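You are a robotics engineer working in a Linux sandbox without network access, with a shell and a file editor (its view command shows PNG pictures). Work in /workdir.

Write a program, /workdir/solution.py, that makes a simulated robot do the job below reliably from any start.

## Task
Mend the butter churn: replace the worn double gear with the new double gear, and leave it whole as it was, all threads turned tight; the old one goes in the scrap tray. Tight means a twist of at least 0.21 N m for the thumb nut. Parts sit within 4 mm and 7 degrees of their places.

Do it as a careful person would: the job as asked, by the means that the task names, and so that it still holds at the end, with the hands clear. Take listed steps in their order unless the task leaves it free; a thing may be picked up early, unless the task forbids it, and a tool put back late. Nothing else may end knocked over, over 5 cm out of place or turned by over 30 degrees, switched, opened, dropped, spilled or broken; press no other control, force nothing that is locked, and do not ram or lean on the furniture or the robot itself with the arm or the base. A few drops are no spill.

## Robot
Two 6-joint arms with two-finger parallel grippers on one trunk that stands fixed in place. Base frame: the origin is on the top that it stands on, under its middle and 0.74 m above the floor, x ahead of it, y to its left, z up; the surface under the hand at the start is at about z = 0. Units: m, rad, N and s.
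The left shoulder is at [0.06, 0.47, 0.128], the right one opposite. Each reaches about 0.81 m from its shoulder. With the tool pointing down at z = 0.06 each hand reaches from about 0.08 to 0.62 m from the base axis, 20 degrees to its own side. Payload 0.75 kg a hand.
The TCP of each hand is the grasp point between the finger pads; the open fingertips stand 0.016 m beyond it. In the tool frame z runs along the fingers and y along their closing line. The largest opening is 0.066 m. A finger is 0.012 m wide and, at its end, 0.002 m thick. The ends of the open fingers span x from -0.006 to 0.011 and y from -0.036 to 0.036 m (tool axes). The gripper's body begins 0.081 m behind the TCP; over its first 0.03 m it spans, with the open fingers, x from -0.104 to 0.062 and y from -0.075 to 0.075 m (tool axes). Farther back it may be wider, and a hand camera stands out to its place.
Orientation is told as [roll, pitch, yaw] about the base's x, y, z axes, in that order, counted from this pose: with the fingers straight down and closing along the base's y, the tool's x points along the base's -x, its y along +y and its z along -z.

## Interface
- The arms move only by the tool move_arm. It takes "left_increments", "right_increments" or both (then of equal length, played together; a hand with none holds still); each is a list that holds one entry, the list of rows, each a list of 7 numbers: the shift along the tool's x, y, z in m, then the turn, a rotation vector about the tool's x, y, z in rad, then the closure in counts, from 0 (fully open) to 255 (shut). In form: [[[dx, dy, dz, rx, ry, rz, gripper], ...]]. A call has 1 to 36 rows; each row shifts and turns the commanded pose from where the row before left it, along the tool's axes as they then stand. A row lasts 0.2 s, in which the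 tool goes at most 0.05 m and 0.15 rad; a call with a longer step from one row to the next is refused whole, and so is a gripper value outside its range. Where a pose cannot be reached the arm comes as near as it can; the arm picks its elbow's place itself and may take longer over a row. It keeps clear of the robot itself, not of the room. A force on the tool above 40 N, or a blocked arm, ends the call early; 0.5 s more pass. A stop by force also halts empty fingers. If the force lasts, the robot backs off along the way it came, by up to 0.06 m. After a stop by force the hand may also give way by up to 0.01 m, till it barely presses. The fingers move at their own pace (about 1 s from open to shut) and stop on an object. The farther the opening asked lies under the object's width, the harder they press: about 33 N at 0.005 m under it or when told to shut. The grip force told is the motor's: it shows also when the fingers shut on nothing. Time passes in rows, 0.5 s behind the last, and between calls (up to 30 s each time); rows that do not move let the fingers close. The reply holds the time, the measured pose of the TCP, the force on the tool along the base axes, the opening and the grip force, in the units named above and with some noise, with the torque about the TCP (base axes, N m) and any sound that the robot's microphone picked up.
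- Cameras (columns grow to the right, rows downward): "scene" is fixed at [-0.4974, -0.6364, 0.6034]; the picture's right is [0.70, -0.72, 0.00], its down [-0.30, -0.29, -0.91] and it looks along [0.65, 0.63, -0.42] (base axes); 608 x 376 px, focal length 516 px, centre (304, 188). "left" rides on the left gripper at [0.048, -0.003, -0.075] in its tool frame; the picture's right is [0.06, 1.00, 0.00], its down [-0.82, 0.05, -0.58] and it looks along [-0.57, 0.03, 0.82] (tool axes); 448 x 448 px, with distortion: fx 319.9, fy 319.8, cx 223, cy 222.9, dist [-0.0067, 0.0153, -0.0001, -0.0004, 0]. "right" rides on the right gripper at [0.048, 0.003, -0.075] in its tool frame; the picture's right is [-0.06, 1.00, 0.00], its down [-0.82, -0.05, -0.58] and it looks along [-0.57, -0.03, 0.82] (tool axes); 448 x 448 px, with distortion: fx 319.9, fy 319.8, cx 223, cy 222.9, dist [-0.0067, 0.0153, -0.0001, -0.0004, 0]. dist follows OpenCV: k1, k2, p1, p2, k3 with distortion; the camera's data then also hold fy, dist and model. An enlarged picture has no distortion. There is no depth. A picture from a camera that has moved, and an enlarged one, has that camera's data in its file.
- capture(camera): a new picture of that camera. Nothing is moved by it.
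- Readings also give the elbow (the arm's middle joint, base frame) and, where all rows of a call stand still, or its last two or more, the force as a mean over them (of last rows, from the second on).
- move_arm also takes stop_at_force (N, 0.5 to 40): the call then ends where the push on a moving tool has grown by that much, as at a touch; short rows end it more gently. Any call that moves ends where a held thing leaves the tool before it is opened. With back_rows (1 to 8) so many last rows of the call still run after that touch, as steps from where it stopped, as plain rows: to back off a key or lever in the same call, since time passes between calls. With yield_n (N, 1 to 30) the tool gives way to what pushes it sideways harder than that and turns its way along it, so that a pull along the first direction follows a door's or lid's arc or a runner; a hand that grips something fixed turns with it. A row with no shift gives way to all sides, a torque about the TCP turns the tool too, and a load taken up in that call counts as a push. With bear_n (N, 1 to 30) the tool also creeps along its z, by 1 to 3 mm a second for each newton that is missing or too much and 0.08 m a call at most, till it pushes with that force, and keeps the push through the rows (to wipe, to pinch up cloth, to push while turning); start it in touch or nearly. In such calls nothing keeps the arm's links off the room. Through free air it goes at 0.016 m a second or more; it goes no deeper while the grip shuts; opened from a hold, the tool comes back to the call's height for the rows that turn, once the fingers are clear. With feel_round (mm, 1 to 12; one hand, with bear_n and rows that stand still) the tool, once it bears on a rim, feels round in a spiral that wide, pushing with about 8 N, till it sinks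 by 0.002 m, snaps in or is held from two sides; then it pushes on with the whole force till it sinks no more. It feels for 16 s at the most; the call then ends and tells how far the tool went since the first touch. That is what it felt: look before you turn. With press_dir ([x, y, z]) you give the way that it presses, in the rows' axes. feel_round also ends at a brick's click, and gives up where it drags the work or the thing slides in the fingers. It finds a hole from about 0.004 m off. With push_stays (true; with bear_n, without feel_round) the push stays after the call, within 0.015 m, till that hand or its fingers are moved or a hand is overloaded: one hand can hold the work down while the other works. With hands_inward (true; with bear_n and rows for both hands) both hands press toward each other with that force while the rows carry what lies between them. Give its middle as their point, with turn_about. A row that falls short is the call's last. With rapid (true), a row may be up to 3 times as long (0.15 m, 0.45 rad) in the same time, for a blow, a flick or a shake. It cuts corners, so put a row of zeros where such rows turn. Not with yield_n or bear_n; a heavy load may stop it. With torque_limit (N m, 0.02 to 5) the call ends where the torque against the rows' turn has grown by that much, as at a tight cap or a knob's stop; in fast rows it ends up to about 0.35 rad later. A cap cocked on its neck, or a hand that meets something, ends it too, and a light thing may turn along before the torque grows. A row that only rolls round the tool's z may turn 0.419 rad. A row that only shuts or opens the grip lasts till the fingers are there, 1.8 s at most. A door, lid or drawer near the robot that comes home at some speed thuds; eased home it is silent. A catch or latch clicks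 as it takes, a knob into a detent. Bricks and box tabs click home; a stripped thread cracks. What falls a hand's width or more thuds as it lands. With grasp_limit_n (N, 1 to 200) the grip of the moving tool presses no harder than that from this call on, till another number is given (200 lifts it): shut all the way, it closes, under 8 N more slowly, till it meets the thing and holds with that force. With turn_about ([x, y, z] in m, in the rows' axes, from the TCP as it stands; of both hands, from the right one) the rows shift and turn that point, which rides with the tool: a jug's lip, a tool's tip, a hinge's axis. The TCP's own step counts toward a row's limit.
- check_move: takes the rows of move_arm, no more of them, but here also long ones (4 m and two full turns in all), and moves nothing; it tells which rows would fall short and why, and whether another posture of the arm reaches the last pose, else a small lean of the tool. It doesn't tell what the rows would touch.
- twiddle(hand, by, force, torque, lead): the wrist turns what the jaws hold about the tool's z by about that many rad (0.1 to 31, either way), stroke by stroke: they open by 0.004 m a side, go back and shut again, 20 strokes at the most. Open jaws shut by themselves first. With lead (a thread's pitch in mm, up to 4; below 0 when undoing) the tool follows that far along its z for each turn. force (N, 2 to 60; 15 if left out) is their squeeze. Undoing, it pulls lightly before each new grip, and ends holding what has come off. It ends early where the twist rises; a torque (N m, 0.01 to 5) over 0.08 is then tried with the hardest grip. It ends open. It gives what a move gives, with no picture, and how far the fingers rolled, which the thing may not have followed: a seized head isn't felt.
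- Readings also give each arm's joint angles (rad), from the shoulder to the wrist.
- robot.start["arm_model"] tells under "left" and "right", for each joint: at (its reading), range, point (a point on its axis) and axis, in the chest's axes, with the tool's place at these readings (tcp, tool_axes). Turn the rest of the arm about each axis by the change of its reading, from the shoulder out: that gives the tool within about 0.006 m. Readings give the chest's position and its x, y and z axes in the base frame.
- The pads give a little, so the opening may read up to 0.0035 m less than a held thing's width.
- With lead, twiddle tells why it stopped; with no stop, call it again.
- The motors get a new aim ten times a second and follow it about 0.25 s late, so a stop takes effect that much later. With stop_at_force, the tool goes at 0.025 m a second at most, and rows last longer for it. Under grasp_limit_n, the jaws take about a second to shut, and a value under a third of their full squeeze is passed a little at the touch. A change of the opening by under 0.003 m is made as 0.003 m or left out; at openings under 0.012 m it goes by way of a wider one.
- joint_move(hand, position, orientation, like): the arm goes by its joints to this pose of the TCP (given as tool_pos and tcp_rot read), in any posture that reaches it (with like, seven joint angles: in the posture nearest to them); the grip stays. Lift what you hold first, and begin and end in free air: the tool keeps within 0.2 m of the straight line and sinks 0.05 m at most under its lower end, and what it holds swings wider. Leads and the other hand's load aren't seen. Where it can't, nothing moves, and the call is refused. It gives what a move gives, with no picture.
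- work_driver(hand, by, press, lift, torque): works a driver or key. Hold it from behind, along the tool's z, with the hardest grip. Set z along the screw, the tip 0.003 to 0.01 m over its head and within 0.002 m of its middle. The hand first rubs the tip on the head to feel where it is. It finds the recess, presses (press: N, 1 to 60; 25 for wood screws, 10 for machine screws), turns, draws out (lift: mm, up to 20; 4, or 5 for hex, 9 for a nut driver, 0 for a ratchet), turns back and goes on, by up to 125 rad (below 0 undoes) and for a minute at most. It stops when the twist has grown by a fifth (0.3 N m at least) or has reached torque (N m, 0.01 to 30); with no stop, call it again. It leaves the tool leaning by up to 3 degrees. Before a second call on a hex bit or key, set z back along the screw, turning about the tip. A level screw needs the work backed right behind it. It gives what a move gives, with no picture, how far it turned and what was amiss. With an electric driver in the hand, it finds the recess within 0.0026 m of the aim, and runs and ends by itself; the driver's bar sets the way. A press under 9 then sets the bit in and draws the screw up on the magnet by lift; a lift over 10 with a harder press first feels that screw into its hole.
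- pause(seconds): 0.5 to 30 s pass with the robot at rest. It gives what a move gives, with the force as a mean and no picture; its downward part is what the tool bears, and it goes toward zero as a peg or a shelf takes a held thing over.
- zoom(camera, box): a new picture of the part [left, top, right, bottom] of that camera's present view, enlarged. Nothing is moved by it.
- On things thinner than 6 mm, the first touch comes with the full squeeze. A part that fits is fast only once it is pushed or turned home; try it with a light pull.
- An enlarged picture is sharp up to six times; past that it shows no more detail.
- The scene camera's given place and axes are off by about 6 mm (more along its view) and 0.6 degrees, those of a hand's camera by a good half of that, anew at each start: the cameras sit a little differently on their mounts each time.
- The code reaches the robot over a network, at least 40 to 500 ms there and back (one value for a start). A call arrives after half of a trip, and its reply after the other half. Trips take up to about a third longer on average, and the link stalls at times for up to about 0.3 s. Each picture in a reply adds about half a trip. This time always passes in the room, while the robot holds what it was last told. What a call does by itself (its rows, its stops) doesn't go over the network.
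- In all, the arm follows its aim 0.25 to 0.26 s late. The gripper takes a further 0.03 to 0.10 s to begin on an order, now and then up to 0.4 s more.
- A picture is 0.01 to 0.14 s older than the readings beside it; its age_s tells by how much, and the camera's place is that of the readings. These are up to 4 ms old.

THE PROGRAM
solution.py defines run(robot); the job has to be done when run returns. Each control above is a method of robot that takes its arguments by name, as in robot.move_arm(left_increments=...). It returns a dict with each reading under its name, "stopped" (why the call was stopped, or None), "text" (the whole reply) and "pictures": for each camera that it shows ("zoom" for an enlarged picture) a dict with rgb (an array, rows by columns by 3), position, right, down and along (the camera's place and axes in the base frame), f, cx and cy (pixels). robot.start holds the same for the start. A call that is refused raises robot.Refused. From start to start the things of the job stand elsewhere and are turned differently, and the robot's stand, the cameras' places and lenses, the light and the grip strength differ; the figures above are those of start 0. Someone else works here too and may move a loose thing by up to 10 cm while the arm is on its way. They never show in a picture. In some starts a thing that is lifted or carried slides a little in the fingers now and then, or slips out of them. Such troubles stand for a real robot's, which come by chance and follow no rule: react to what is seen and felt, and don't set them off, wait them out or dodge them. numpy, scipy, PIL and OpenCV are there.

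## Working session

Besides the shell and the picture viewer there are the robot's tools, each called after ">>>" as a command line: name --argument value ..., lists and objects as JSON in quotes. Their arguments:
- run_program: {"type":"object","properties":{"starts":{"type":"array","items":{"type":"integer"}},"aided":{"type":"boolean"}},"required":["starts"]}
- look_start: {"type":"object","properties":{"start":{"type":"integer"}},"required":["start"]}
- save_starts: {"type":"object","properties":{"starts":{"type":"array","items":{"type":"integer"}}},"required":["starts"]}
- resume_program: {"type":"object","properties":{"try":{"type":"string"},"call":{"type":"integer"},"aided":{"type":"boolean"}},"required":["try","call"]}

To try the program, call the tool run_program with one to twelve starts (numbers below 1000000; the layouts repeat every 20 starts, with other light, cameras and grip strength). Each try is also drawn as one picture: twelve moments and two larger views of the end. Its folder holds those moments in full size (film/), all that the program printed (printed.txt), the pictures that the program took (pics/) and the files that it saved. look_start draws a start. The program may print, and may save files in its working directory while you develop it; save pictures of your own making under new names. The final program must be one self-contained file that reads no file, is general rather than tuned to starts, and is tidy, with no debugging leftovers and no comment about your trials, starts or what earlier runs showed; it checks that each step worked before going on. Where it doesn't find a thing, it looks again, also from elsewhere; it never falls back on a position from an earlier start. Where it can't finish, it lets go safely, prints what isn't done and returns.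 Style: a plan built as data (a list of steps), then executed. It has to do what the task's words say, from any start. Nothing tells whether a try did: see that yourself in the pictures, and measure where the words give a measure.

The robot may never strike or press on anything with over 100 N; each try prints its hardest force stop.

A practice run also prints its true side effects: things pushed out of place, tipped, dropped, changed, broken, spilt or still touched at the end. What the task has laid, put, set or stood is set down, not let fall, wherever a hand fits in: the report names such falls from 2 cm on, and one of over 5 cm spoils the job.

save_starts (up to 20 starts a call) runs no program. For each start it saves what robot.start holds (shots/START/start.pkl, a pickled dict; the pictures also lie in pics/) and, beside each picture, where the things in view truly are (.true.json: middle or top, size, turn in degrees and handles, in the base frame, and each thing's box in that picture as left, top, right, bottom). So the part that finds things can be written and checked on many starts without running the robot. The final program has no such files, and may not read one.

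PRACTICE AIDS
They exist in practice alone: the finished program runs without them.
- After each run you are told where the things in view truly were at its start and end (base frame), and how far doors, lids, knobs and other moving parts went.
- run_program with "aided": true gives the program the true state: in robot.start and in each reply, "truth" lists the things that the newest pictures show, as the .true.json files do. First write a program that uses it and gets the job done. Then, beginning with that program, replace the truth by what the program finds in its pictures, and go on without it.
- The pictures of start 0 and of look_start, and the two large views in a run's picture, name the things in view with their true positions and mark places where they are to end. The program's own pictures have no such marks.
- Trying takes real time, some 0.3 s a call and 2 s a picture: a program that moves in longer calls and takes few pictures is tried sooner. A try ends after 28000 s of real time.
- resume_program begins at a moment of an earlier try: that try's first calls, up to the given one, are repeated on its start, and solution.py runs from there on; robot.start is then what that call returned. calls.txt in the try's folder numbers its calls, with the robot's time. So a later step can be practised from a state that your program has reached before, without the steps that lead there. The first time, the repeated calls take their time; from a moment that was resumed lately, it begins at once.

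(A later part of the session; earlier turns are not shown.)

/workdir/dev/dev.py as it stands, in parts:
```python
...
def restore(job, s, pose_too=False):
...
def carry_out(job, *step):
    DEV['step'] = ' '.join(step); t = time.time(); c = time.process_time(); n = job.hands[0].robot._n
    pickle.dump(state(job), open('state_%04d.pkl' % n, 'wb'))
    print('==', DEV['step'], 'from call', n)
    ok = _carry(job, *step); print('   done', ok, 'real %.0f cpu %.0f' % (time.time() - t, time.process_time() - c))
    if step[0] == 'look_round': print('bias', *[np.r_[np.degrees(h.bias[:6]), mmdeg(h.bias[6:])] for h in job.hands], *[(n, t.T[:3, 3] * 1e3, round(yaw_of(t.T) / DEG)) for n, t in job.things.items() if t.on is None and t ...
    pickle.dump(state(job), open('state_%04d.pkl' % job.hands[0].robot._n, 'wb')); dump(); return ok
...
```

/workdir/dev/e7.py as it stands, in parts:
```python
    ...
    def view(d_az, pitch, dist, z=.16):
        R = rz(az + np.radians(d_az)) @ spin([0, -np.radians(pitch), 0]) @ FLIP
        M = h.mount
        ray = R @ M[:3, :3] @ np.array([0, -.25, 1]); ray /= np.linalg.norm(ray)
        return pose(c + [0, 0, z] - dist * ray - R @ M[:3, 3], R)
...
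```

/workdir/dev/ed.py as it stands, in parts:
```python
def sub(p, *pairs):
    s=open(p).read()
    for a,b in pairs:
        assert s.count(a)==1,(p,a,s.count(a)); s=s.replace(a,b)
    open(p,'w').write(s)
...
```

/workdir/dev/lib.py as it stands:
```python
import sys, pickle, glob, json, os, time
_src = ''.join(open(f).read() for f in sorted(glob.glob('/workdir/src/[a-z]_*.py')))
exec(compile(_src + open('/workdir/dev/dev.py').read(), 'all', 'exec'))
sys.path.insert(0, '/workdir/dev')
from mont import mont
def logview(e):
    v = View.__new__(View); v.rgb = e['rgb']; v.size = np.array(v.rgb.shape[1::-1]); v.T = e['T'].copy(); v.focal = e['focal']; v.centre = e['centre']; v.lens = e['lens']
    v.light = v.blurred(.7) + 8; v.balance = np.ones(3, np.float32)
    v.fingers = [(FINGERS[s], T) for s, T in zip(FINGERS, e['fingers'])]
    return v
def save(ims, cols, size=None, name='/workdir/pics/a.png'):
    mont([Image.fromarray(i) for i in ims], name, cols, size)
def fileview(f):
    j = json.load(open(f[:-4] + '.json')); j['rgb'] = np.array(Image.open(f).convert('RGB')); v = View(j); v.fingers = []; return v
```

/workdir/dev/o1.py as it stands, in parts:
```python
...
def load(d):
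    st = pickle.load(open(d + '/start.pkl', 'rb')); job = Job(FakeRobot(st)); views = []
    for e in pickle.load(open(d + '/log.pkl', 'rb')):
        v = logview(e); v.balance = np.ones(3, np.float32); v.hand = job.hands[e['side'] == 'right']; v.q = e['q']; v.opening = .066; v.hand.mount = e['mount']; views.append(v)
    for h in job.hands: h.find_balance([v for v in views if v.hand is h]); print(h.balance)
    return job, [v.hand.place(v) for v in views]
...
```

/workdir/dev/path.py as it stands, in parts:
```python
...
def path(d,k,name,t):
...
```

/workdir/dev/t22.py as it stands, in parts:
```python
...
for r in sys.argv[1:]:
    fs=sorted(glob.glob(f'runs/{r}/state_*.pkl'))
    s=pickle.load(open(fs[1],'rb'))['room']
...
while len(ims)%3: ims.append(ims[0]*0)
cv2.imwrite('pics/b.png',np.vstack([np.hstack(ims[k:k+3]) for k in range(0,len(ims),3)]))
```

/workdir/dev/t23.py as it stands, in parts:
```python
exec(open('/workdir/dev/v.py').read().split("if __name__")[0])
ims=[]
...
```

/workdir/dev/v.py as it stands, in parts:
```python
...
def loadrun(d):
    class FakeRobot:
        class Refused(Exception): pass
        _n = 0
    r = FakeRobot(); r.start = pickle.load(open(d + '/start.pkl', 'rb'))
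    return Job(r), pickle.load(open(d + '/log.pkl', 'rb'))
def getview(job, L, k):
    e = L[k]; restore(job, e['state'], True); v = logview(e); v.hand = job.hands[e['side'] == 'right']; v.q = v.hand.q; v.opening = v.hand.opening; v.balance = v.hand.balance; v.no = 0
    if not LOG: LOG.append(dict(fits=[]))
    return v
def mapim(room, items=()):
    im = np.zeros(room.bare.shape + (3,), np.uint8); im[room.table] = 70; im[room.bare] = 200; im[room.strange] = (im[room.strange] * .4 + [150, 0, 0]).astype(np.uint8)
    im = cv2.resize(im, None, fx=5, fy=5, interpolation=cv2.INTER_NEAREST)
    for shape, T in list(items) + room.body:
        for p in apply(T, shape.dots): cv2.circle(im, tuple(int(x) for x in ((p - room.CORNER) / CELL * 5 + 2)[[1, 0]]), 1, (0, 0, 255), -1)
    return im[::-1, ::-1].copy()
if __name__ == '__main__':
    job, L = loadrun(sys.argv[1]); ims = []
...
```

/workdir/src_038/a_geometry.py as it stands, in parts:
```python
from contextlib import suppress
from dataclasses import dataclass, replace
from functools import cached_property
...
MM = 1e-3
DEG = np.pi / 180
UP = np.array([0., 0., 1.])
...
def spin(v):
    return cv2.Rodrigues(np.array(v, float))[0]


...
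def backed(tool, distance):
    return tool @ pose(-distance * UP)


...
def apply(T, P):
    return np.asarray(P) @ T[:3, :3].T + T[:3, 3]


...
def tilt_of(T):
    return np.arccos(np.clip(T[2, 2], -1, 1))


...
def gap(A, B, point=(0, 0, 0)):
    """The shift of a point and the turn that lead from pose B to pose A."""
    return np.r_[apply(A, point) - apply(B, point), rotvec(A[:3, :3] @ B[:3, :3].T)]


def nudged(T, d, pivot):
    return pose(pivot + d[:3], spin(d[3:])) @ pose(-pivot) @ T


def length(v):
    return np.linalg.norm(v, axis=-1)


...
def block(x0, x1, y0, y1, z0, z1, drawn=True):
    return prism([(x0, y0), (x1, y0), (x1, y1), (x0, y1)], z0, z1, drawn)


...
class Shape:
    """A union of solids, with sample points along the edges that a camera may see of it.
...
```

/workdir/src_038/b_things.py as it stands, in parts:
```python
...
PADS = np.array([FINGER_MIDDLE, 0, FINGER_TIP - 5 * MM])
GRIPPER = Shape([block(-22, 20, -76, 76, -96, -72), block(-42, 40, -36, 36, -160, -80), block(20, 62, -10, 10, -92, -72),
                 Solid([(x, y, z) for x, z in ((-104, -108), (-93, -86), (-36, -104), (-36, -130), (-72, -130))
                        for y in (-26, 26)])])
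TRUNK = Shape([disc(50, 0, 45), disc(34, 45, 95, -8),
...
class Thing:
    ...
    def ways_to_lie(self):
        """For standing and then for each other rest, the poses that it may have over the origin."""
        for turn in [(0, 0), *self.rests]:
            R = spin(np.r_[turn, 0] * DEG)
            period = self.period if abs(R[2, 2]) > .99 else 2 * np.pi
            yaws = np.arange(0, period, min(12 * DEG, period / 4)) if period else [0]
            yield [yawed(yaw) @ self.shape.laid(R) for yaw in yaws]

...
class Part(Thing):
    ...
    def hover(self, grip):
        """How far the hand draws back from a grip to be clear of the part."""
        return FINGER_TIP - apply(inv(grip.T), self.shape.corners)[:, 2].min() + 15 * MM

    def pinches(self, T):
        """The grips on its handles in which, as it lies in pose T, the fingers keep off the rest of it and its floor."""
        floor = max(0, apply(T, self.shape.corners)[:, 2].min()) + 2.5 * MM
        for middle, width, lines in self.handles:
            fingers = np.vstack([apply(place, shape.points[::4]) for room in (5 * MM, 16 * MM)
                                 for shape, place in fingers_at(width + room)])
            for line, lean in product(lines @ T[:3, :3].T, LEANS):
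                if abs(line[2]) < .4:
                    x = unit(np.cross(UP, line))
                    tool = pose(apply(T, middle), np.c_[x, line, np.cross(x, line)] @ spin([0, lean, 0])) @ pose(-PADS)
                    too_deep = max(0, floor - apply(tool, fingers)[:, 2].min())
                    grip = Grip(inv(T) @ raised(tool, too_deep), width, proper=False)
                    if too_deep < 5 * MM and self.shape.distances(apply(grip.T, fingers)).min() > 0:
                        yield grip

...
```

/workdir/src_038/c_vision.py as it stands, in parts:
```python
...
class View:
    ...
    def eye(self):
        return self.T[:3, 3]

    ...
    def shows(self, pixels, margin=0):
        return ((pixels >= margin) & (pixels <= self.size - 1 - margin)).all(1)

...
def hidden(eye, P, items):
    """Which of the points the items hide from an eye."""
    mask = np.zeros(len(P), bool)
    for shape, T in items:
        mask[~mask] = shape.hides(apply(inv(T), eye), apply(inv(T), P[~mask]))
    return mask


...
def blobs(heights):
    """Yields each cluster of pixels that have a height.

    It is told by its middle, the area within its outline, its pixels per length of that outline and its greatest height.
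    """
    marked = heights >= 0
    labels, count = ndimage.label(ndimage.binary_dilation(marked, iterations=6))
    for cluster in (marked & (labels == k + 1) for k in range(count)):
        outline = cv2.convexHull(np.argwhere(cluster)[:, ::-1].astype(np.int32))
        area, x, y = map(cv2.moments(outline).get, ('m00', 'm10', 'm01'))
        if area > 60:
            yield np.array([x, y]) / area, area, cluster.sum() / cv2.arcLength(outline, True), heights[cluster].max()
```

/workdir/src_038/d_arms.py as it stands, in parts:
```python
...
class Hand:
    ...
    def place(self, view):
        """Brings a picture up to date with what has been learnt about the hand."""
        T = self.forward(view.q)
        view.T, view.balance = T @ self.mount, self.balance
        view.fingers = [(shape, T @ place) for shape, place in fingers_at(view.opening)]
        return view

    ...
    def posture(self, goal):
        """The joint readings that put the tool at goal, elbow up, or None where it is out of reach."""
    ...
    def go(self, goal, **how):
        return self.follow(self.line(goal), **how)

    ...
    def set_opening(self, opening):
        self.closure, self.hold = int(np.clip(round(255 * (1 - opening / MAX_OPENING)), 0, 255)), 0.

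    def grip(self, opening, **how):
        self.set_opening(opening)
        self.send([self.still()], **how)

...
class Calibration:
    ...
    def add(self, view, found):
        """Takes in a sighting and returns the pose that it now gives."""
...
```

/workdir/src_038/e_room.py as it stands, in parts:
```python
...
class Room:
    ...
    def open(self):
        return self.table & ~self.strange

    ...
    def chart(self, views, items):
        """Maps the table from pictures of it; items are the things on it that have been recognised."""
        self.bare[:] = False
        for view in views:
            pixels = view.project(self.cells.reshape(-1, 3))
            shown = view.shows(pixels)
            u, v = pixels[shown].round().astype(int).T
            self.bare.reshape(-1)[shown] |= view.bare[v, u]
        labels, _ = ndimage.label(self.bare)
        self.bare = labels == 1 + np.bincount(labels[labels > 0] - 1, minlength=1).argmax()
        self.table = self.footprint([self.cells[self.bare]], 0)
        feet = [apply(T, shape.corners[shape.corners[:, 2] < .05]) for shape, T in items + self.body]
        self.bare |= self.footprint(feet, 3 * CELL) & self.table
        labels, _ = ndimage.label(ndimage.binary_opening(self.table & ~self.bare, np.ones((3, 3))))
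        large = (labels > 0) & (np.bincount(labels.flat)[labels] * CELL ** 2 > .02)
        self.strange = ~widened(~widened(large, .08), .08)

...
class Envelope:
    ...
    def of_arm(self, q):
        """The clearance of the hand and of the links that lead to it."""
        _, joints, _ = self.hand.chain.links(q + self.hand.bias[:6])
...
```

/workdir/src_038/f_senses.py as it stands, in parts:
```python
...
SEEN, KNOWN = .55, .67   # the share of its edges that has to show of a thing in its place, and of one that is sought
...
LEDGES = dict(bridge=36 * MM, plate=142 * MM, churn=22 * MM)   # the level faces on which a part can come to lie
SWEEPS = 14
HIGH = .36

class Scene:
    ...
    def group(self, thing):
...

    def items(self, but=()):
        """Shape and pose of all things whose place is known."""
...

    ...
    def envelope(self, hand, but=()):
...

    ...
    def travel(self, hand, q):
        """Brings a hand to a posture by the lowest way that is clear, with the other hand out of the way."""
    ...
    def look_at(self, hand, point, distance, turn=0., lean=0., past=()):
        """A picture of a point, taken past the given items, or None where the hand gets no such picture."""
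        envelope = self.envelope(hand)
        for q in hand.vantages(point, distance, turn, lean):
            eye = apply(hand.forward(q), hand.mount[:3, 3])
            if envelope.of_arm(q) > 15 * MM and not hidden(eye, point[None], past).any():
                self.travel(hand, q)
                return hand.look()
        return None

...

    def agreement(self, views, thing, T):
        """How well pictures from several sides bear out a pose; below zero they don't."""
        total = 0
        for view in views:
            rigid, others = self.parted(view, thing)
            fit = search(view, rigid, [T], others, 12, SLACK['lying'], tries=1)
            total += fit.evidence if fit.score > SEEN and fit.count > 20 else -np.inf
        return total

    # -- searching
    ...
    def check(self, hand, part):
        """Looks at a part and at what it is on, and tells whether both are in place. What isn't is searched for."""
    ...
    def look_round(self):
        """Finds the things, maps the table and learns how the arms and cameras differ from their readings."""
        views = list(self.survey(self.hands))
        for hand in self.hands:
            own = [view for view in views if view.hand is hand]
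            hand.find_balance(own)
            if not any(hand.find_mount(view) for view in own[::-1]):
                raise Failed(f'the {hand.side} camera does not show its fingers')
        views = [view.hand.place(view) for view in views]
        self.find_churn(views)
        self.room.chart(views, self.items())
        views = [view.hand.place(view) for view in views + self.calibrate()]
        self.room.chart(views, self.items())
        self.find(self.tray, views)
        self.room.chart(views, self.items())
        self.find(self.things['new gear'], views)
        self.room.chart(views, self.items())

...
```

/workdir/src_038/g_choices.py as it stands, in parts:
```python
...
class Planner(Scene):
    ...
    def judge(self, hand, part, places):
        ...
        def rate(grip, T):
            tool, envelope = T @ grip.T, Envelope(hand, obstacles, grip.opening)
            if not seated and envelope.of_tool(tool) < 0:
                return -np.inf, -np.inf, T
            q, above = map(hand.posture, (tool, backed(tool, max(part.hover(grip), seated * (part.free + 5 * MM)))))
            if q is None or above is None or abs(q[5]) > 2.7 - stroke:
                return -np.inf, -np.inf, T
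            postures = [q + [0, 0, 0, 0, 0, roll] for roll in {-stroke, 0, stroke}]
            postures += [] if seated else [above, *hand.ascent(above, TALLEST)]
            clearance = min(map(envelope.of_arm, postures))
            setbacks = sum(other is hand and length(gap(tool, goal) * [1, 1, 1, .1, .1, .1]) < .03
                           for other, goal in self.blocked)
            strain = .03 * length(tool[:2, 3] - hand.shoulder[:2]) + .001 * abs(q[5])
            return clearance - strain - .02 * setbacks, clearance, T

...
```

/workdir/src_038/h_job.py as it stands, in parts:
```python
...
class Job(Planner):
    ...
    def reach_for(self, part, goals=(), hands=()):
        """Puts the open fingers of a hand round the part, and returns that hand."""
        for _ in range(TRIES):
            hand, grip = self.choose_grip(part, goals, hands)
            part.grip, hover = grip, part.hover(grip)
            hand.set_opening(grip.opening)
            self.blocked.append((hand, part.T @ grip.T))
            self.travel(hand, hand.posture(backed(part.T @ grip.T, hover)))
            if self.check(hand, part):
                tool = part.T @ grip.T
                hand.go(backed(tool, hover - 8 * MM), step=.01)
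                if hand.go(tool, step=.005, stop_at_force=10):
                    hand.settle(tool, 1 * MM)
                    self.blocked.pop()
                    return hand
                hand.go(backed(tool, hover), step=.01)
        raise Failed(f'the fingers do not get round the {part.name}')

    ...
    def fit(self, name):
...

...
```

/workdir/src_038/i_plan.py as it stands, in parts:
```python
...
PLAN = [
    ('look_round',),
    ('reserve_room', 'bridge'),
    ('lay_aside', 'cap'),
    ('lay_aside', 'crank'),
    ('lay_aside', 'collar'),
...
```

View /workdir/pics/a.png

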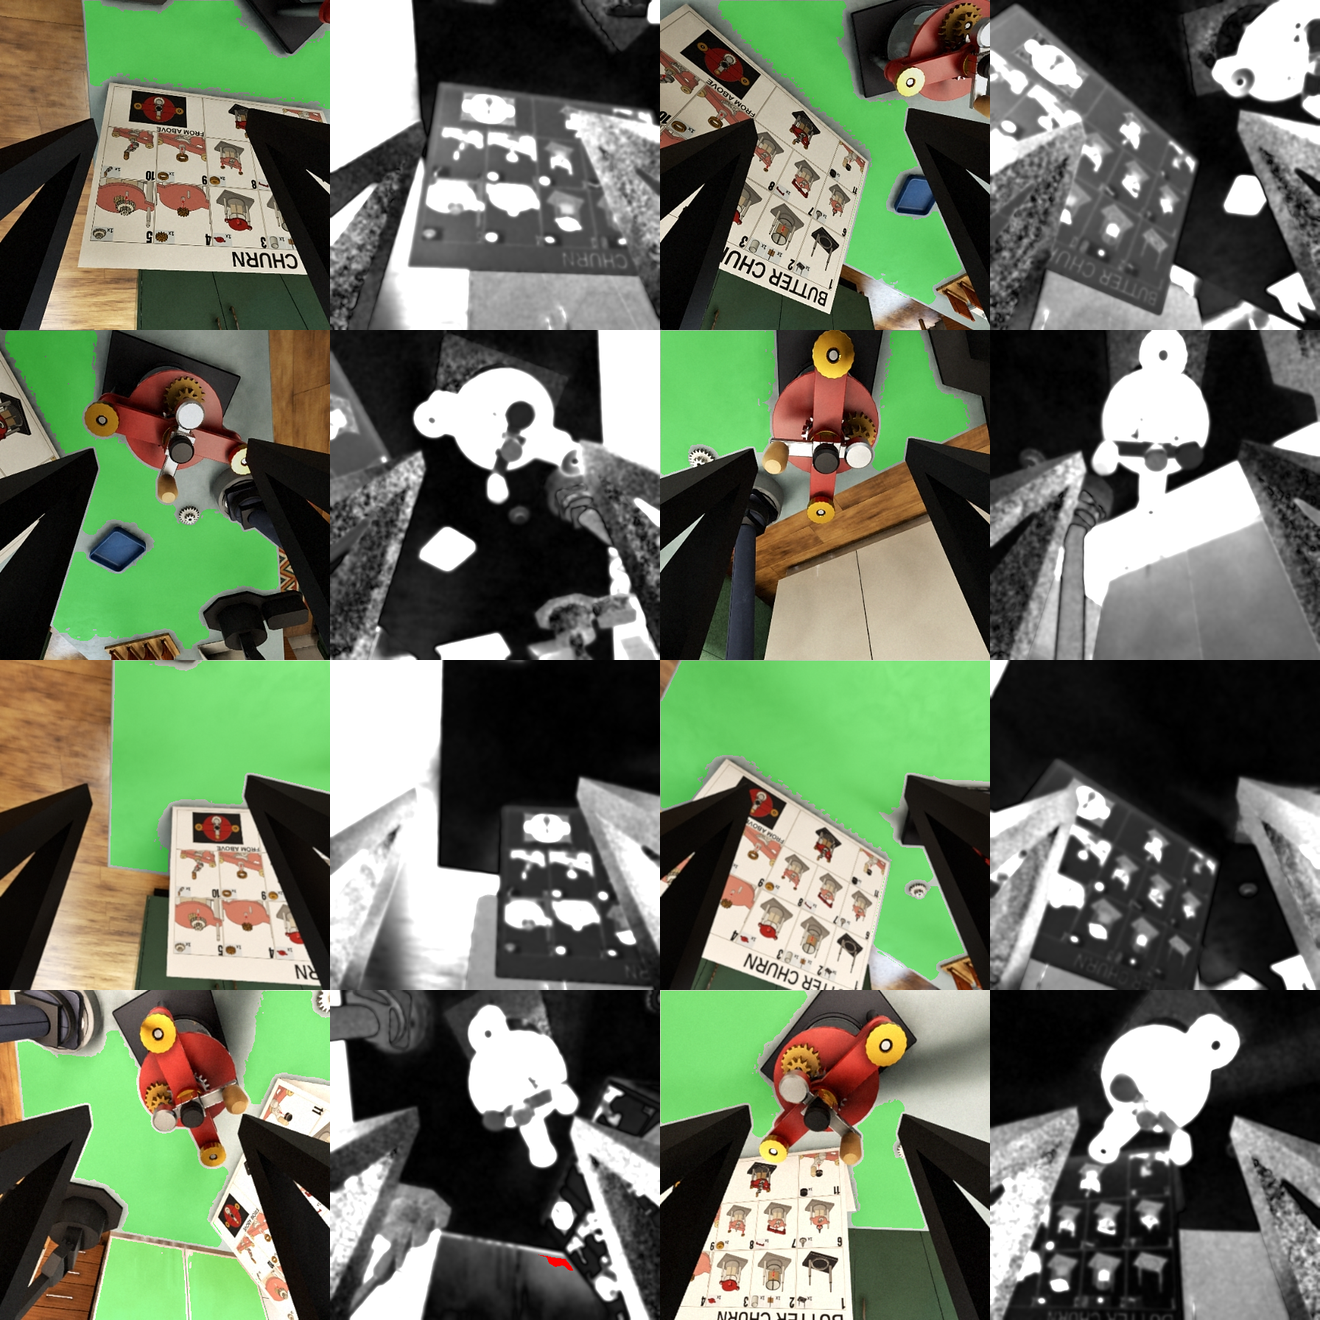

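```bash
cd /workdir; cat > dev/t24.py <<'EOF'
exec(open('/workdir/dev/v.py').read().split("if __name__")[0])
ims=[]; seen=set()
for r in sorted(glob.glob('runs/*'))[::-1]:
    n=int(r.split('start')[1]); fs=sorted(glob.glob(r+'/state_*.pkl'))
    if n in seen or not os.path.exists(r+'/log.pkl') or len(fs)<2: continue
    try: job,L=loadrun(r)
    except Exception as e: continue
    ks=[k for k,e in enumerate(L) if e['tag']=='look_round' and ('survey' in e['who'] or 'calibrate' in e['who'])]
    if len(ks)<18: continue
    seen.add(n); s=pickle.load(open(fs[1],'rb')); views=[getview(job,L,k) for k in ks]; restore(job,s)
    views=[v.hand.place(v) for v in views]; job.room.chart(views,job.items())
    im=cv2.resize(mapim(job.room),None,fx=.4,fy=.4,interpolation=cv2.INTER_AREA); cv2.putText(im,str(n),(5,15),0,.5,(0,255,0)); ims.append(im)
    if len(ims)==int(sys.argv[1]): break
while len(ims)%5: ims.append(ims[0]*0)
Image.fromarray(np.vstack([np.hstack(ims[k:k+5]) for k in range(0,len(ims),5)])).save('pics/b.png')
EOF
python3 - <<'EOF'
exec(open('dev/ed.py').read())
sub('src/e_room.py',("            shown = view.shows(pixels)\n","            shown = view.shows(pixels) & (length(self.cells.reshape(-1, 3) - view.eye) < 1.5 * view.eye[2])\n"))
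EOF
time OMP_NUM_THREADS=1 python3 dev/t24.py 30
```

```text
real	0m50.706s
user	0m46.376s
sys	0m2.200s
```

View /workdir/pics/b.png

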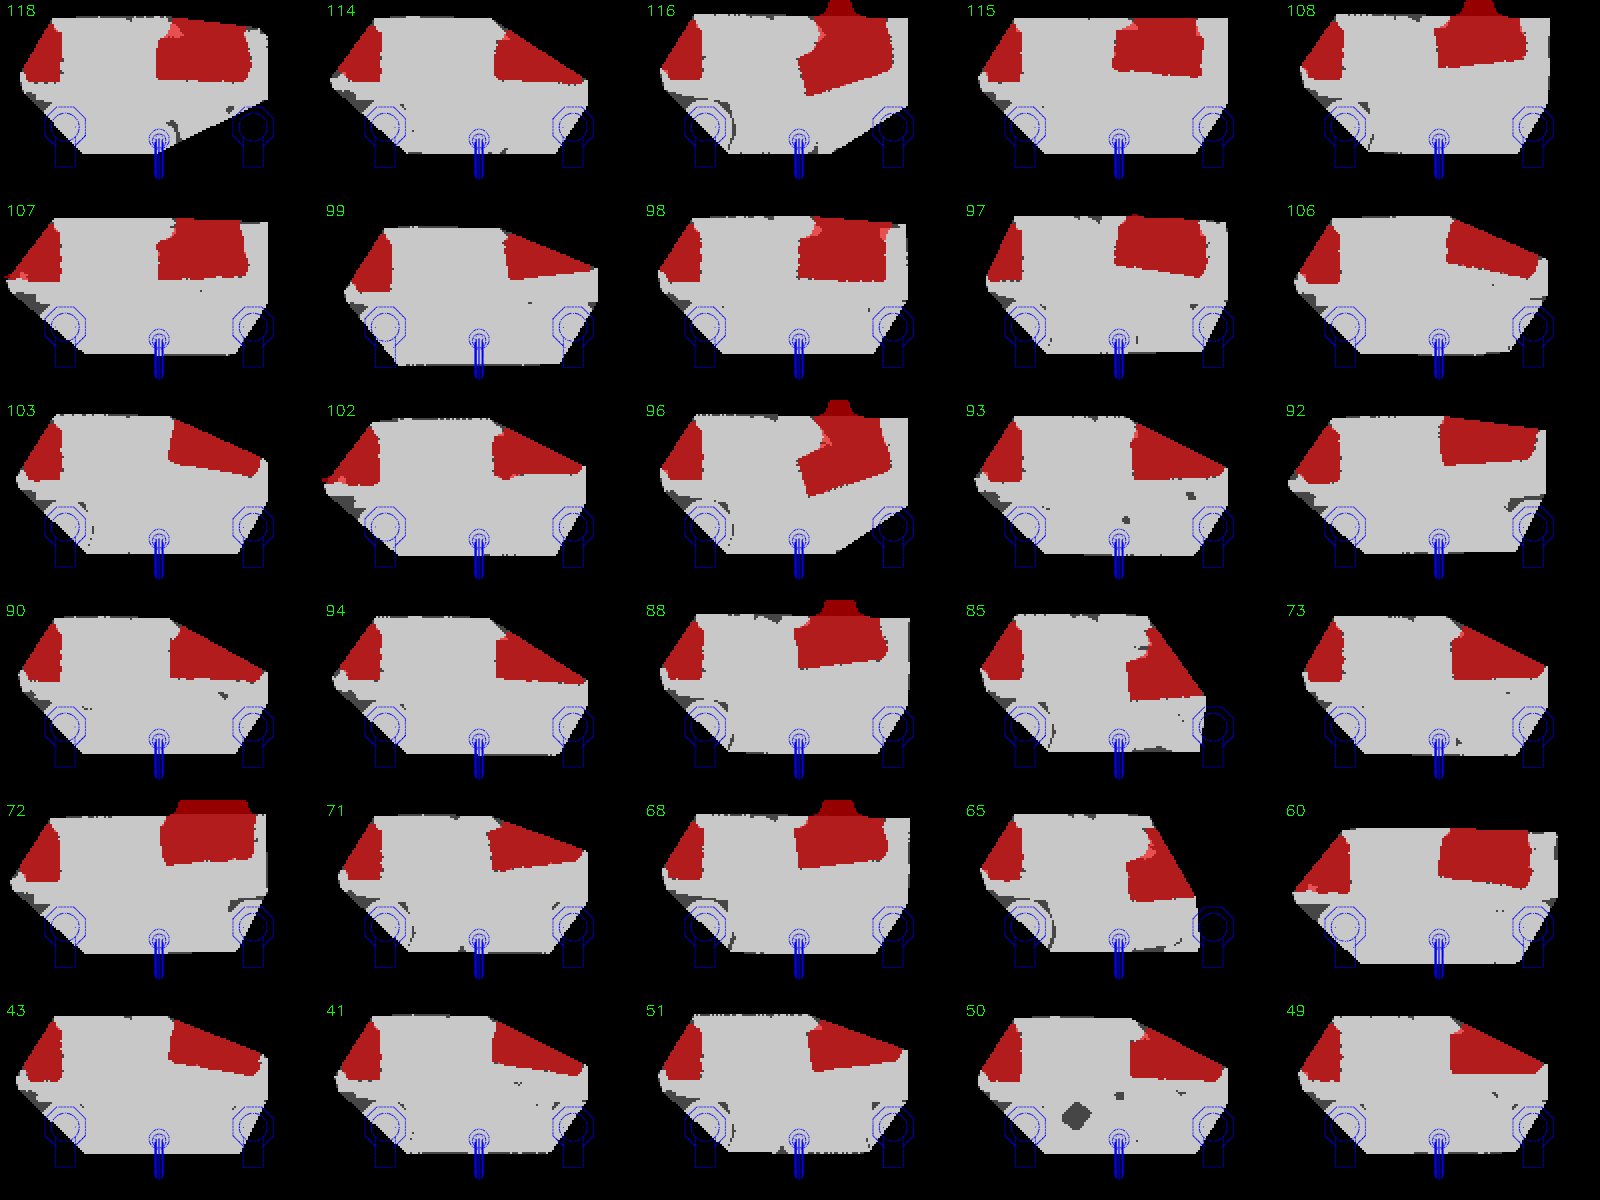

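```bash
cd /workdir; grep -E '(recognise|see)\[(13[2-8])\]' runs/038_start118/out.txt | sed 's/  */ /g' | cut -c1-220;  grep -E '(recognise|see)\[(8[7-9]|9[0-9])\]' runs/038_start114/out.txt | sed 's/  */ /g' | cut -c1-220; python3 dev/v.py runs/038_start118 3 520 133:136
```

```text
 see[132] bridge True 0.72/162 0.66/44 change [ 1.14 -0.37 -0.02 -0.99 -0.33 -0.11] tilt 15.2 z 41.5
 see[133] churn False 0.73/113 0.84/128 change [0. 0. 0. 0. 0. 0.] tilt 0.4 z 0.1
 recognise[133] bridge [120.45 241. 0. ] 0.87/289 0.42/169 0.50/198 [109.68 242.23 -2.65] yaw 75.5 tilt 3.7 1
 recognise[133] bridge [112.82 256.29 -0. ] 0.87/288 0.42/169 0.52/199 [109.68 242.18 -2.76] yaw 75.5 tilt 3.7 1
 see[134] churn False 0.00/0 0.00/0 change [0. 0. 0. 0. 0. 0.] tilt 0.4 z 0.1
 recognise[134] bridge [108.57 242.52 0. ] 0.77/275 0.35/125 0.50/195 0.85/271 [122.04 239.31 0.5 ] yaw 75.6 tilt 25.5 2
 see[135] bridge False 0.28/108 0.47/181 change [0. 0. 0. 0. 0. 0.] tilt 25.5 z 0.5
 see[136] churn False 0.75/125 0.73/124 change [0. 0. 0. 0. 0. 0.] tilt 0.4 z 0.1
 recognise[136] bridge [114.52 241.21 0. ] 0.88/289 0.41/177 0.55/213 [110.03 242.27 -2.88] yaw 75.5 tilt 4.1 1
 recognise[136] bridge [113.24 256.89 0. ] 0.88/288 0.40/174 0.54/214 [110.08 242.28 -2.9 ] yaw 75.5 tilt 4.2 1
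 see[137] churn False 0.00/0 0.00/0 change [0. 0. 0. 0. 0. 0.] tilt 0.4 z 0.1
 recognise[137] bridge [108.79 242.64 0. ] 0.74/265 0.38/134 0.50/197 0.83/262 [122.38 239.2 0.34] yaw 75.7 tilt 25.6 2
 see[138] bridge False 0.32/123 0.46/177 change [0. 0. 0. 0. 0. 0.] tilt 25.6 z 0.3
 see[87] bridge True 0.78/143 change [ 0.86 -0.15 0.21 -0.52 0.67 0.56] tilt 16.4 z 44.3
 see[88] churn False 0.93/93 change [0. 0. 0. 0. 0. 0.] tilt 0.8 z -0.5
 recognise[88] bridge [140.45 260.76 0. ] 0.87/285 0.41/177 0.54/206 [132.49 261.88 -3.07] yaw 80.5 tilt 4.5 1
 recognise[88] bridge [134.04 276.15 0. ] 0.87/285 0.43/188 0.52/201 [132.4 261.85 -3.13] yaw 80.5 tilt 4.3 1
 see[89] churn False 0.00/0 0.00/0 change [0. 0. 0. 0. 0. 0.] tilt 0.8 z -0.5
 recognise[89] bridge [131.12 262.22 0. ] 0.75/263 0.47/168 0.56/206 0.83/262 [144.61 258.69 1.04] yaw -99.5 tilt 25.5 2
 recognise[89] bridge [131.86 250.84 0. ] 0.75/262 0.48/169 0.57/214 0.83/259 [144.59 258.71 0.88] yaw -99.5 tilt 25.4 2
 see[90] bridge False 0.37/139 0.48/186 change [0. 0. 0. 0. 0. 0.] tilt 25.4 z 0.9
 see[91] churn False 0.95/100 change [0. 0. 0. 0. 0. 0.] tilt 0.8 z -0.5
 recognise[91] bridge [136.99 260.1 0. ] 0.87/293 0.43/187 0.61/239 [132.73 261.46 -3.31] yaw 80.4 tilt 4.7 1
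 recognise[91] bridge [134.43 276.67 0. ] 0.87/289 0.30/117 0.53/211 [132.86 261.43 -3.32] yaw 80.5 tilt 4.9 1
 see[92] churn False 0.00/0 0.00/0 change [0. 0. 0. 0. 0. 0.] tilt 0.8 z -0.5
 recognise[92] bridge [131.32 261.86 0. ] 0.75/257 0.43/161 0.57/207 0.80/250 [144.12 259.61 -0.23] yaw -99.3 tilt 24.9 2
 recognise[92] bridge [131.06 250.27 -0. ] 0.76/260 0.42/135 0.57/217 0.81/245 [144.24 259.49 -0.22] yaw 80.6 tilt 25.1 2
 see[93] bridge True 0.63/128 0.39/102 change [-3.69 0.14 3.15 1.2 0.29 -1.34] tilt 24.7 z 2.9
 see[94] churn False 0.86/102 change [0. 0. 0. 0. 0. 0.] tilt 0.8 z -0.5
 recognise[94] bridge [133.13 260.74 0. ] 0.87/291 0.42/176 0.63/244 [126.38 262.64 -3.5 ] yaw 75.4 tilt 5.1 1
 recognise[94] bridge [129.02 276.84 0. ] 0.87/290 0.40/169 0.62/246 [126.42 262.63 -3.43] yaw 75.4 tilt 5.2 1
 see[95] churn False 0.00/0 0.00/0 change [0. 0. 0. 0. 0. 0.] tilt 0.8 z -0.5
 recognise[95] bridge [124.86 263.17 0. ] 0.75/259 0.44/153 0.56/194 0.79/235 [142.12 262.85 -7.72] yaw -103.3 tilt 25.2 2
 recognise[95] bridge [124.21 251.18 -0. ] 0.77/264 0.43/153 0.57/201 0.80/245 [137.86 259.67 -0.34] yaw 75.5 tilt 24.6 2
 see[96] bridge False 0.52/112 0.47/107 change [0. 0. 0. 0. 0. 0.] tilt 24.6 z -0.3
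 see[97] churn False 0.79/115 change [0. 0. 0. 0. 0. 0.] tilt 0.8 z -0.5
 recognise[97] bridge [130.59 261.53 0. ] 0.88/289 0.39/169 0.63/246 [126.98 262.21 -3.69] yaw 75.3 tilt 5.7 1
 recognise[97] bridge [129.38 276.09 0. ] 0.88/290 0.39/174 0.61/237 [126.97 262.21 -3.66] yaw 75.3 tilt 5.7 1
 see[98] churn False 0.00/0 0.00/0 change [0. 0. 0. 0. 0. 0.] tilt 0.8 z -0.5
 recognise[98] bridge [125.3 262.88 0. ] 0.77/270 0.44/152 0.55/200 0.81/254 [137.79 259.53 -0.11] yaw -104.5 tilt 24.6 2
 recognise[98] bridge [124.29 251.34 -0. ] 0.77/266 0.41/165 0.53/203 0.80/246 [137.81 259.61 -0.29] yaw 75.6 tilt 24.5 2
 see[99] bridge True 0.81/249 change [-1.05 -0.31 0.83 0.72 0.08 0.07] tilt 0.4 z -1.4
```

View /workdir/pics/a.png

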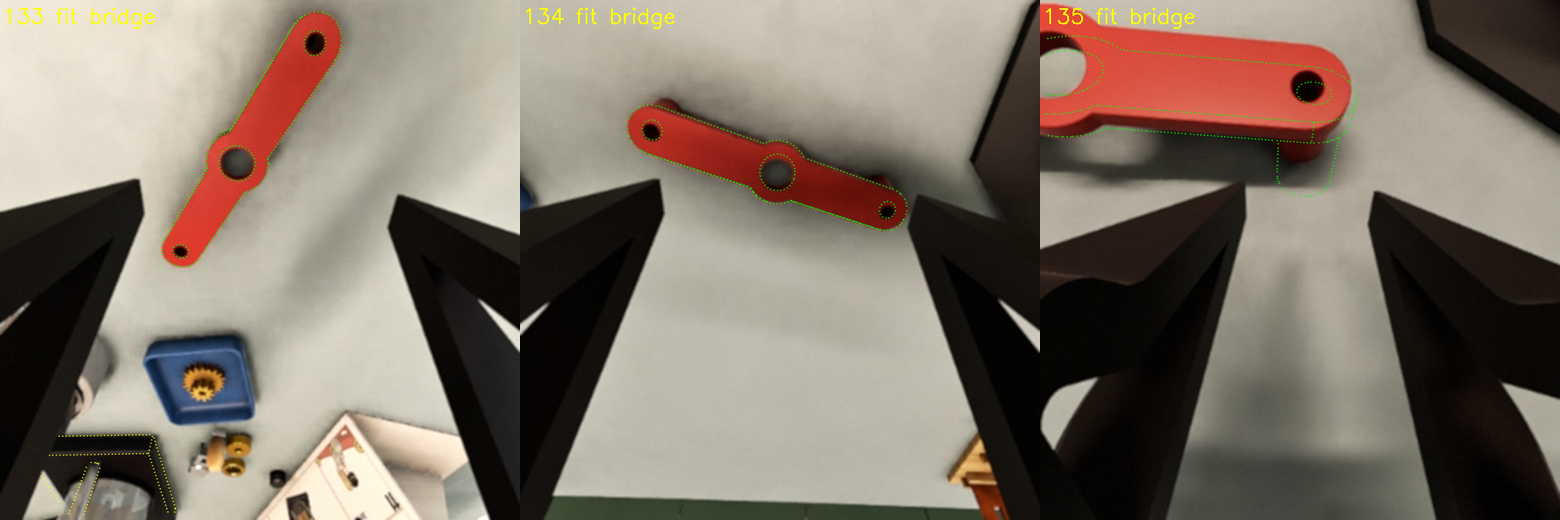

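```bash
cd /workdir; python3 - <<'EOF'
exec(open('dev/ed.py').read())
sub('src/f_senses.py',
("            if envelope.of_arm(q) > 15 * MM and not hidden(eye, point[None], past).any():",
 "            if envelope.of_arm(q) > 15 * MM and hidden(eye, point + RING, past).mean() < .4:"),
("SWEEPS = 14\n", "RING = 14 * MM * np.array([spin(k * np.pi / 4 * UP)[0] for k in range(8)])   # round a point that is looked at\nSWEEPS = 14\n"),
('''    def agreement(self, views, thing, T):
        """How well pictures from several sides bear out a pose; below zero they don't."""
''','''    def supported(self, thing, T):
        """Tells whether a thing could stay in that pose, by itself or leaning on something."""
        obstacles = self.room.obstacles(self.items(but=self.group(thing)))
        return (any(abs(tilt_of(T) - tilt_of(poses[0])) < 10 * DEG for poses in thing.ways_to_lie())
                or obstacles.query(apply(T, thing.shape.dots))[0].min() < 15 * MM)

    def agreement(self, views, thing, T):
        """How well pictures from several sides bear out a pose; below zero they don't."""
'''),
("""            total += fit.evidence if fit.score > SEEN and fit.count > 20 else -np.inf
        return total
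""","""            total += fit.evidence if fit.score > SEEN and fit.count > 20 else -np.inf
        return total if self.supported(thing, T) else total / 2
"""))
EOF
sed -n '/FOUND second nut views 184/,/== set_on first/p' runs/038_start118/out.txt | sed 's/  */ /g; s/\[ /[/g; s/ \]/]/g; s/stopped in row \([0-9]*\) ([a-z]* hand): the force on the tool changed.*/STOP\1/' | cut -c1-230 | head -30
```

```text
FOUND second nut views 184:188 at [206. -420. 6.] tilt 0 None truth off [-1. -3. 2.] tilt 0
 r #793 t2049 travel<reach_for<take p [205.5 -417.84 78.16] r-0.69 miss [-0.13 2.31 33.19 0.12 0.02 0.46] F [-0.2 0.4 1.6] Mz 0.00 w42.6 right hand out of reach, approached as far as the arm can: row 12 (row 12: the arm would meet
set_on second nut: the right hand was stopped on its way
 r #794 t2054 travel<reach_for<take p [203.25 -421.87 56.61] r0.87 miss [-2.38 -1.73 11.65 -0.13 0.58 -0.16] F [0.6 0. 1.8] Mz -0.02 w42.6 right hand out of reach, approached as far as the arm can: row 18 (row 18: the arm would me
set_on second nut: the right hand was stopped on its way
 r #795 t2059 travel<reach_for<take p [202.83 -420.77 42.29] r0.37 miss [-2.8 -0.62 -2.67 -0.46 0.26 -0.33] F [-0.2 0.9 2.3] Mz -0.06 w42.6 
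 see[188] second nut True 0.96/156 change [0.81 -0.71 0.49 -0.03 0.73 0.09] tilt 0.5 z -0.5
 r #797 t2060 go<reach_for<take p [206.1 -420.62 36.32] r0.33 miss [-0.86 0.22 -1.13 0.21 0.03 0.34] F [-1.5 -0.8 0.1] Mz 0.01 w42.6 
 r #798 t2062 go<reach_for<take p [208.37 -420.39 22.75] r0.32 miss [1.55 0.48 0.8 0.13 0.11 0.36] F [0.4 -0.1 2.5] Mz 0.01 w42.6 
 r #799 t2063 go<settle<reach_for p [207.56 -421.09 21.65] r0.33 miss [0.74 -0.23 -0.31 0.02 0.12 0.02] F [1.9 0.3 -0.4] Mz -0.02 w42.6 
 r #800 t2064 grip<lift<take p [207.55 -421.49 21.54] r0.33 miss F [2.1 1. 0.8] Mz -0.04 w28.7 
 r #801 t2065 go<lift<take p [206.17 -421.8 36.09] r0.33 miss [-1.51 -0.36 -0.44 -0.03 0.03 0.1] F [-0.2 -0.8 -3.] Mz -0.01 w28.7 
 r #802 t2072 travel<bring<offer p [105.08 -295.51 228.09] r-0.03 miss [-0.43 -1.68 0.48 -0.12 -0.33 -0.4] F [1.3 1. 0.4] Mz 0.01 w28.7 
 see[189] second nut True 0.86/167 change [0.16 0.17 -0.2 0.43 -0.3 -0.02] tilt 1.1 z 205.8
 see[189] churn True 0.87/586 change [-0.38 1.67 -1.97 0.01 0.52 0.1] tilt 0.3 z -0.0
 r #804 t2073 go<insert<set_on p [105.63 -291.46 219.88] r-0.06 miss [-0.08 0.53 -0.73 -0.04 -0.18 0.38] F [-1.3 -0.1 0.6] Mz -0.02 w28.7 
 r #805 t2074 go<insert<set_on p [105.63 -292.06 217.97] r-0.06 miss [-0.08 -0.05 0.36 -0.15 -0.16 0.26] F [-0.4 0.7 0.6] Mz -0.03 w28.7 
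 see[190] second nut True 0.86/167 change [0. 0.03 -0.02 0.11 0.03 -0.06] tilt 0.4 z 195.7
 see[190] churn True 0.88/614 change [-0.08 -0.02 0.06 0.1 -0.02 0.02] tilt 0.2 z 0.0
 r #807 t2075 go<settle<insert p [105.44 -292.12 217.11] r-0.06 miss [-0.17 0.01 0.03 0.05 0.27 -0.3] F [-0.1 1.7 0.3] Mz 0.01 w28.7 
 r #808 t2076 go<insert<set_on p [106.34 -291.75 216.38] r-0.06 miss [0.72 0.39 0.8 0.03 -0.14 -0.12] F [0.8 1. 0.8] Mz -0.03 w28.7 
 r #809 t2078 go<insert<set_on p [105.52 -292.15 207.09] r-0.05 miss [-0.1 0.04 5.51 0.47 -0.28 0.06] F [-0.5 -1.2 0.7] Mz 0.01 w28.7 STOP5
 r #810 t2079 grip<let_go<set_on p [105.23 -292.14 207.01] r-0.06 miss F [0.2 -0.8 -0.7] Mz 0.00 w42.6 
 r #811 t2081 go<let_go<set_on p [105.24 -293.24 228.88] r-0.06 miss [-0.06 -1.26 -1.97 -0.5 0.09 0.12] F [0.2 -0.7 -1.9] Mz -0.02 w42.6 
 see[191] churn True 0.83/815 change [-0.26 -0.51 0.53 0.12 0. 0.12] tilt 0.1 z 0.5
 see[191] second nut True 0.92/152 change [-0.06 -0.2 -0.34 -0.66 0.45 0.1] place [-0.01 -0.05 6.16 -0.24 0.25 150.15]
 done True real 165 cpu 16
== set_on first nut from call 812
```

```bash
cd /workdir; grep -n -B6 -A2 'passed its limit' runs/038_start118/out.txt | sed 's/  */ /g; s/\[ /[/g; s/ \]/]/g' | cut -c1-250; grep -c . runs/038_start118/out.txt; grep -E 'done (True|False)' runs/037_start115/out.txt | tr '\n' ';'
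```

```text
823- l #623 t1587 travel<look_at<picture_of p [72.47 241.39 165.74] r-1.62 miss [0.69 0.22 -0.85 0.21 -0.14 0.11] F [-0.2 1.2 -0.8] Mz 0.02 w66.1 
824- see[152] churn False 0.00/0 0.00/0 change [0. 0. 0. 0. 0. 0.] tilt 0.4 z 0.1
825- recognise[152] bridge [109.01 242.41 0.] 0.74/266 0.32/124 0.50/202 0.84/269 [122.4 239.47 0.37] yaw 75.7 tilt 25.6 2
826-FOUND bridge views 151:153 at [115. 241. 17.] tilt 26 None truth off [-6. -0. 1.] tilt 0
827- l #625 t1601 travel<reach_for<take p [171.85 298.23 56.23] r-0.42 miss [-2.42 -2.01 3.87 0.92 -0.45 0.07] F [0.9 -0.2 1.6] Mz -0.05 w33.1 
828- see[153] bridge True 0.29/112 0.65/262 change [-15.97 2.37 -1.8 7.63 23.67 -0.5] tilt 1.9 z -1.4
829: l #627 t1603 go<reach_for<take p [172.39 295.93 46.05] r-0.33 miss [2.48 -2.32 16.77 -1.49 -4.09 0.14] F [0. 0.4 6.1] Mz 0.16 w33.1 stopped in row 5 (left hand): the force on the tool passed its limit at 54 N (the readings are from after the 
830- l #628 t1604 go<reach_for<take p [170.55 298.01 46.21] r-0.33 miss [34.61 -10.01 33.52 -1.58 -4.2 0.18] F [-1.7 1.9 0.9] Mz -0.03 w33.1 stopped in row 3 (left hand): the force on the tool changed by as much as was asked; the commanded pose now l
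831: l #629 t1606 go<reach_for<take p [172.75 296.55 53.52] r-0.34 miss [-4.11 0.29 20.84 0.33 -1.35 -0.09] F [0.3 -0.3 6.1] Mz 0.02 w33.1 stopped in row 3 (left hand): the force on the tool passed its limit at 48 N (the readings are from after the 
832- l #630 t1612 travel<reach_for<take p [104.02 240.13 64.74] r0.33 miss [-0.2 3.07 -0.7 0.21 -0.67 0.14] F [0.4 -0.2 1.9] Mz 0.01 w49.0 
833- see[154] bridge True 0.80/260 change [1.61 1.07 0.1 -1.24 0.75 0.71] tilt 0.5 z -1.3
1362
   done True real 126 cpu 23;   done True real 0 cpu 0;   done True real 49 cpu 1;   done True real 45 cpu 1;   done True real 35 cpu 2;   done True real 281 cpu 4;   done True real 254 cpu 3;   done True real 39 cpu 1;   done True real 31 cpu 1;   done True real 132 cpu 28;   done True real 59 cpu 4;   done True real 38 cpu 1;   done True real 44 cpu 1;   done True real 318 cpu 5;   done True real 312 cpu 5;   done True real 42 cpu 3;   done True real 45 cpu 1;   done True real 44 cpu 1;   done True real 4 cpu 0;
```

```bash
cd /workdir; python3 - <<'EOF'
exec(open('dev/ed.py').read())
sub('src/a_geometry.py',
("from contextlib import suppress\n", '''"""Mends the butter churn: takes it apart down to the worn double gear, swaps that and puts it together again.

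The hand cameras find each thing by fitting the edges of its known shape. The same fits tell how far the arms'
readings are off, and every part is looked at before it is taken, while it is carried and after it is let go.
The order of the work is PLAN, at the end of the file.
"""
from contextlib import suppress
'''),
("def nudged(T, d, pivot):", '''def apart(A, B):
    """How far two poses of a hand are from each other, with a turn counted at a hand's length."""
    return length(gap(A, B) * [1, 1, 1, .1, .1, .1])


def nudged(T, d, pivot):'''))
sub('src/g_choices.py',
("""            setbacks = sum(other is hand and length(gap(tool, goal) * [1, 1, 1, .1, .1, .1]) < .03
                           for other, goal in self.blocked)
""","""            setbacks = sum(other is hand and apart(tool, goal) < .03 for other, goal in self.blocked)
"""))
sub('src/h_job.py',
("""            part.grip, hover = grip, part.hover(grip)
            hand.set_opening(grip.opening)
            self.blocked.append((hand, part.T @ grip.T))
            self.travel(hand, hand.posture(backed(part.T @ grip.T, hover)))
            if self.check(hand, part):
""","""            part.grip, hover, planned = grip, part.hover(grip), part.T @ grip.T
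            hand.set_opening(grip.opening)
            self.blocked.append((hand, planned))
            self.travel(hand, hand.posture(backed(planned, hover)))
            if self.check(hand, part) and apart(part.T @ grip.T, planned) < .025:
"""))
EOF
cat src/[a-z]_*.py > /tmp/final.py; awk 'length>120{print FILENAME": "FNR": "length}' src/*.py
python3 - <<'EOF'
import ast,re,collections
s=open('/tmp/final.py').read(); t=ast.parse(s)
names=collections.Counter(re.findall(r'[A-Za-z_]\w*',s))
for n in ast.walk(t):
    if isinstance(n,(ast.FunctionDef,ast.ClassDef)) and names[n.name]<2: print('unused def',n.name)
    if isinstance(n,(ast.Import,ast.ImportFrom)):
        for a in n.names:
            if names[a.asname or a.name]<2: print('unused import',a.name)
    if isinstance(n,ast.Name) and isinstance(n.ctx,ast.Store) and names[n.id]<2: print('unused var',n.id,n.lineno)
    if isinstance(n,ast.arg) and names[n.arg]<2: print('unused arg',n.arg)
for f in ast.walk(t):
    if isinstance(f,ast.FunctionDef):
        st={n.id for n in ast.walk(f) if isinstance(n,ast.Name) and isinstance(n.ctx,ast.Store)}|{a.arg for a in f.args.args}
        ld={n.id for n in ast.walk(f) if isinstance(n,ast.Name) and isinstance(n.ctx,ast.Load)}
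        u=st-ld-{'_','self'}
        if u: print(f.name,u)
EOF
```

```text
src/b_things.py: 16: 121
src/b_things.py: 179: 121
src/c_vision.py: 266: 121
```

```bash
cd /workdir; python3 - <<'EOF'
exec(open('dev/ed.py').read())
sub('src/b_things.py',
("""GRIPPER = Shape([block(-22, 20, -76, 76, -96, -72), block(-42, 40, -36, 36, -160, -80), block(20, 62, -10, 10, -92, -72),
""","""GRIPPER = Shape([block(-22, 20, -76, 76, -96, -72), block(-42, 40, -36, 36, -160, -80),
                 block(20, 62, -10, 10, -92, -72),
"""),
("The grips on its handles in which, as it lies in pose T, the fingers keep off the rest of it and its floor.",
 "The grips on its handles that, as it lies in pose T, keep the fingers off the rest of it and its floor."))
sub('src/c_vision.py',
("    It is told by its middle, the area within its outline, its pixels per length of that outline and its greatest height.",
 "    It is told by its middle, the area within its outline, its pixels per length of outline and its greatest height."))
EOF
awk 'length>120{print FILENAME": "FNR": "length}' src/*.py; cat dev/p0.py; tail -25 dev/dev.py; sh dev/mk.sh p0; cp -r src src_039; python3 -c "import solution"
```

```text
        restore(self, pickle.load(open(RESUME, 'rb')))
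Job.__init__ = _ji
_carry = carry_out
def carry_out(job, *step):
    DEV['step'] = ' '.join(step); t = time.time(); c = time.process_time(); n = job.hands[0].robot._n
    pickle.dump(state(job), open('state_%04d.pkl' % n, 'wb'))
    print('==', DEV['step'], 'from call', n)
    ok = _carry(job, *step); print('   done', ok, 'real %.0f cpu %.0f' % (time.time() - t, time.process_time() - c))
    if step[0] == 'look_round': print('bias', *[np.r_[np.degrees(h.bias[:6]), mmdeg(h.bias[6:])] for h in job.hands], *[(n, t.T[:3, 3] * 1e3, round(yaw_of(t.T) / DEG)) for n, t in job.things.items() if t.on is None and t.place is not None], sep='\n   ')
    pickle.dump(state(job), open('state_%04d.pkl' % job.hands[0].robot._n, 'wb')); dump(); return ok
RESUME = None
_run = run
class Tee:
    def __init__(s, f): s.f = f
    def write(s, x): s.f.write(x); s.f.flush()
    def flush(s): pass
def run(robot):
    sys.stdout = Tee(open('out.txt', 'w'))
    if RESUME: robot.start = dict(robot.start, pictures=pickle.load(open(os.path.dirname(RESUME) + '/start.pkl', 'rb'))['pictures'])
    pickle.dump(dict(robot.start), open('start.pkl', 'wb'))
    try: _run(robot)
    except Exception: traceback.print_exc(file=sys.stdout); raise
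    finally:
        dump(); sys.stdout = sys.__stdout__
        print(''.join(l for l in open('out.txt') if not l.startswith((' ', '==', 'bias', 'PINCH', 'DOWN', 'FOUND', 'DROP')))[-500:])
```

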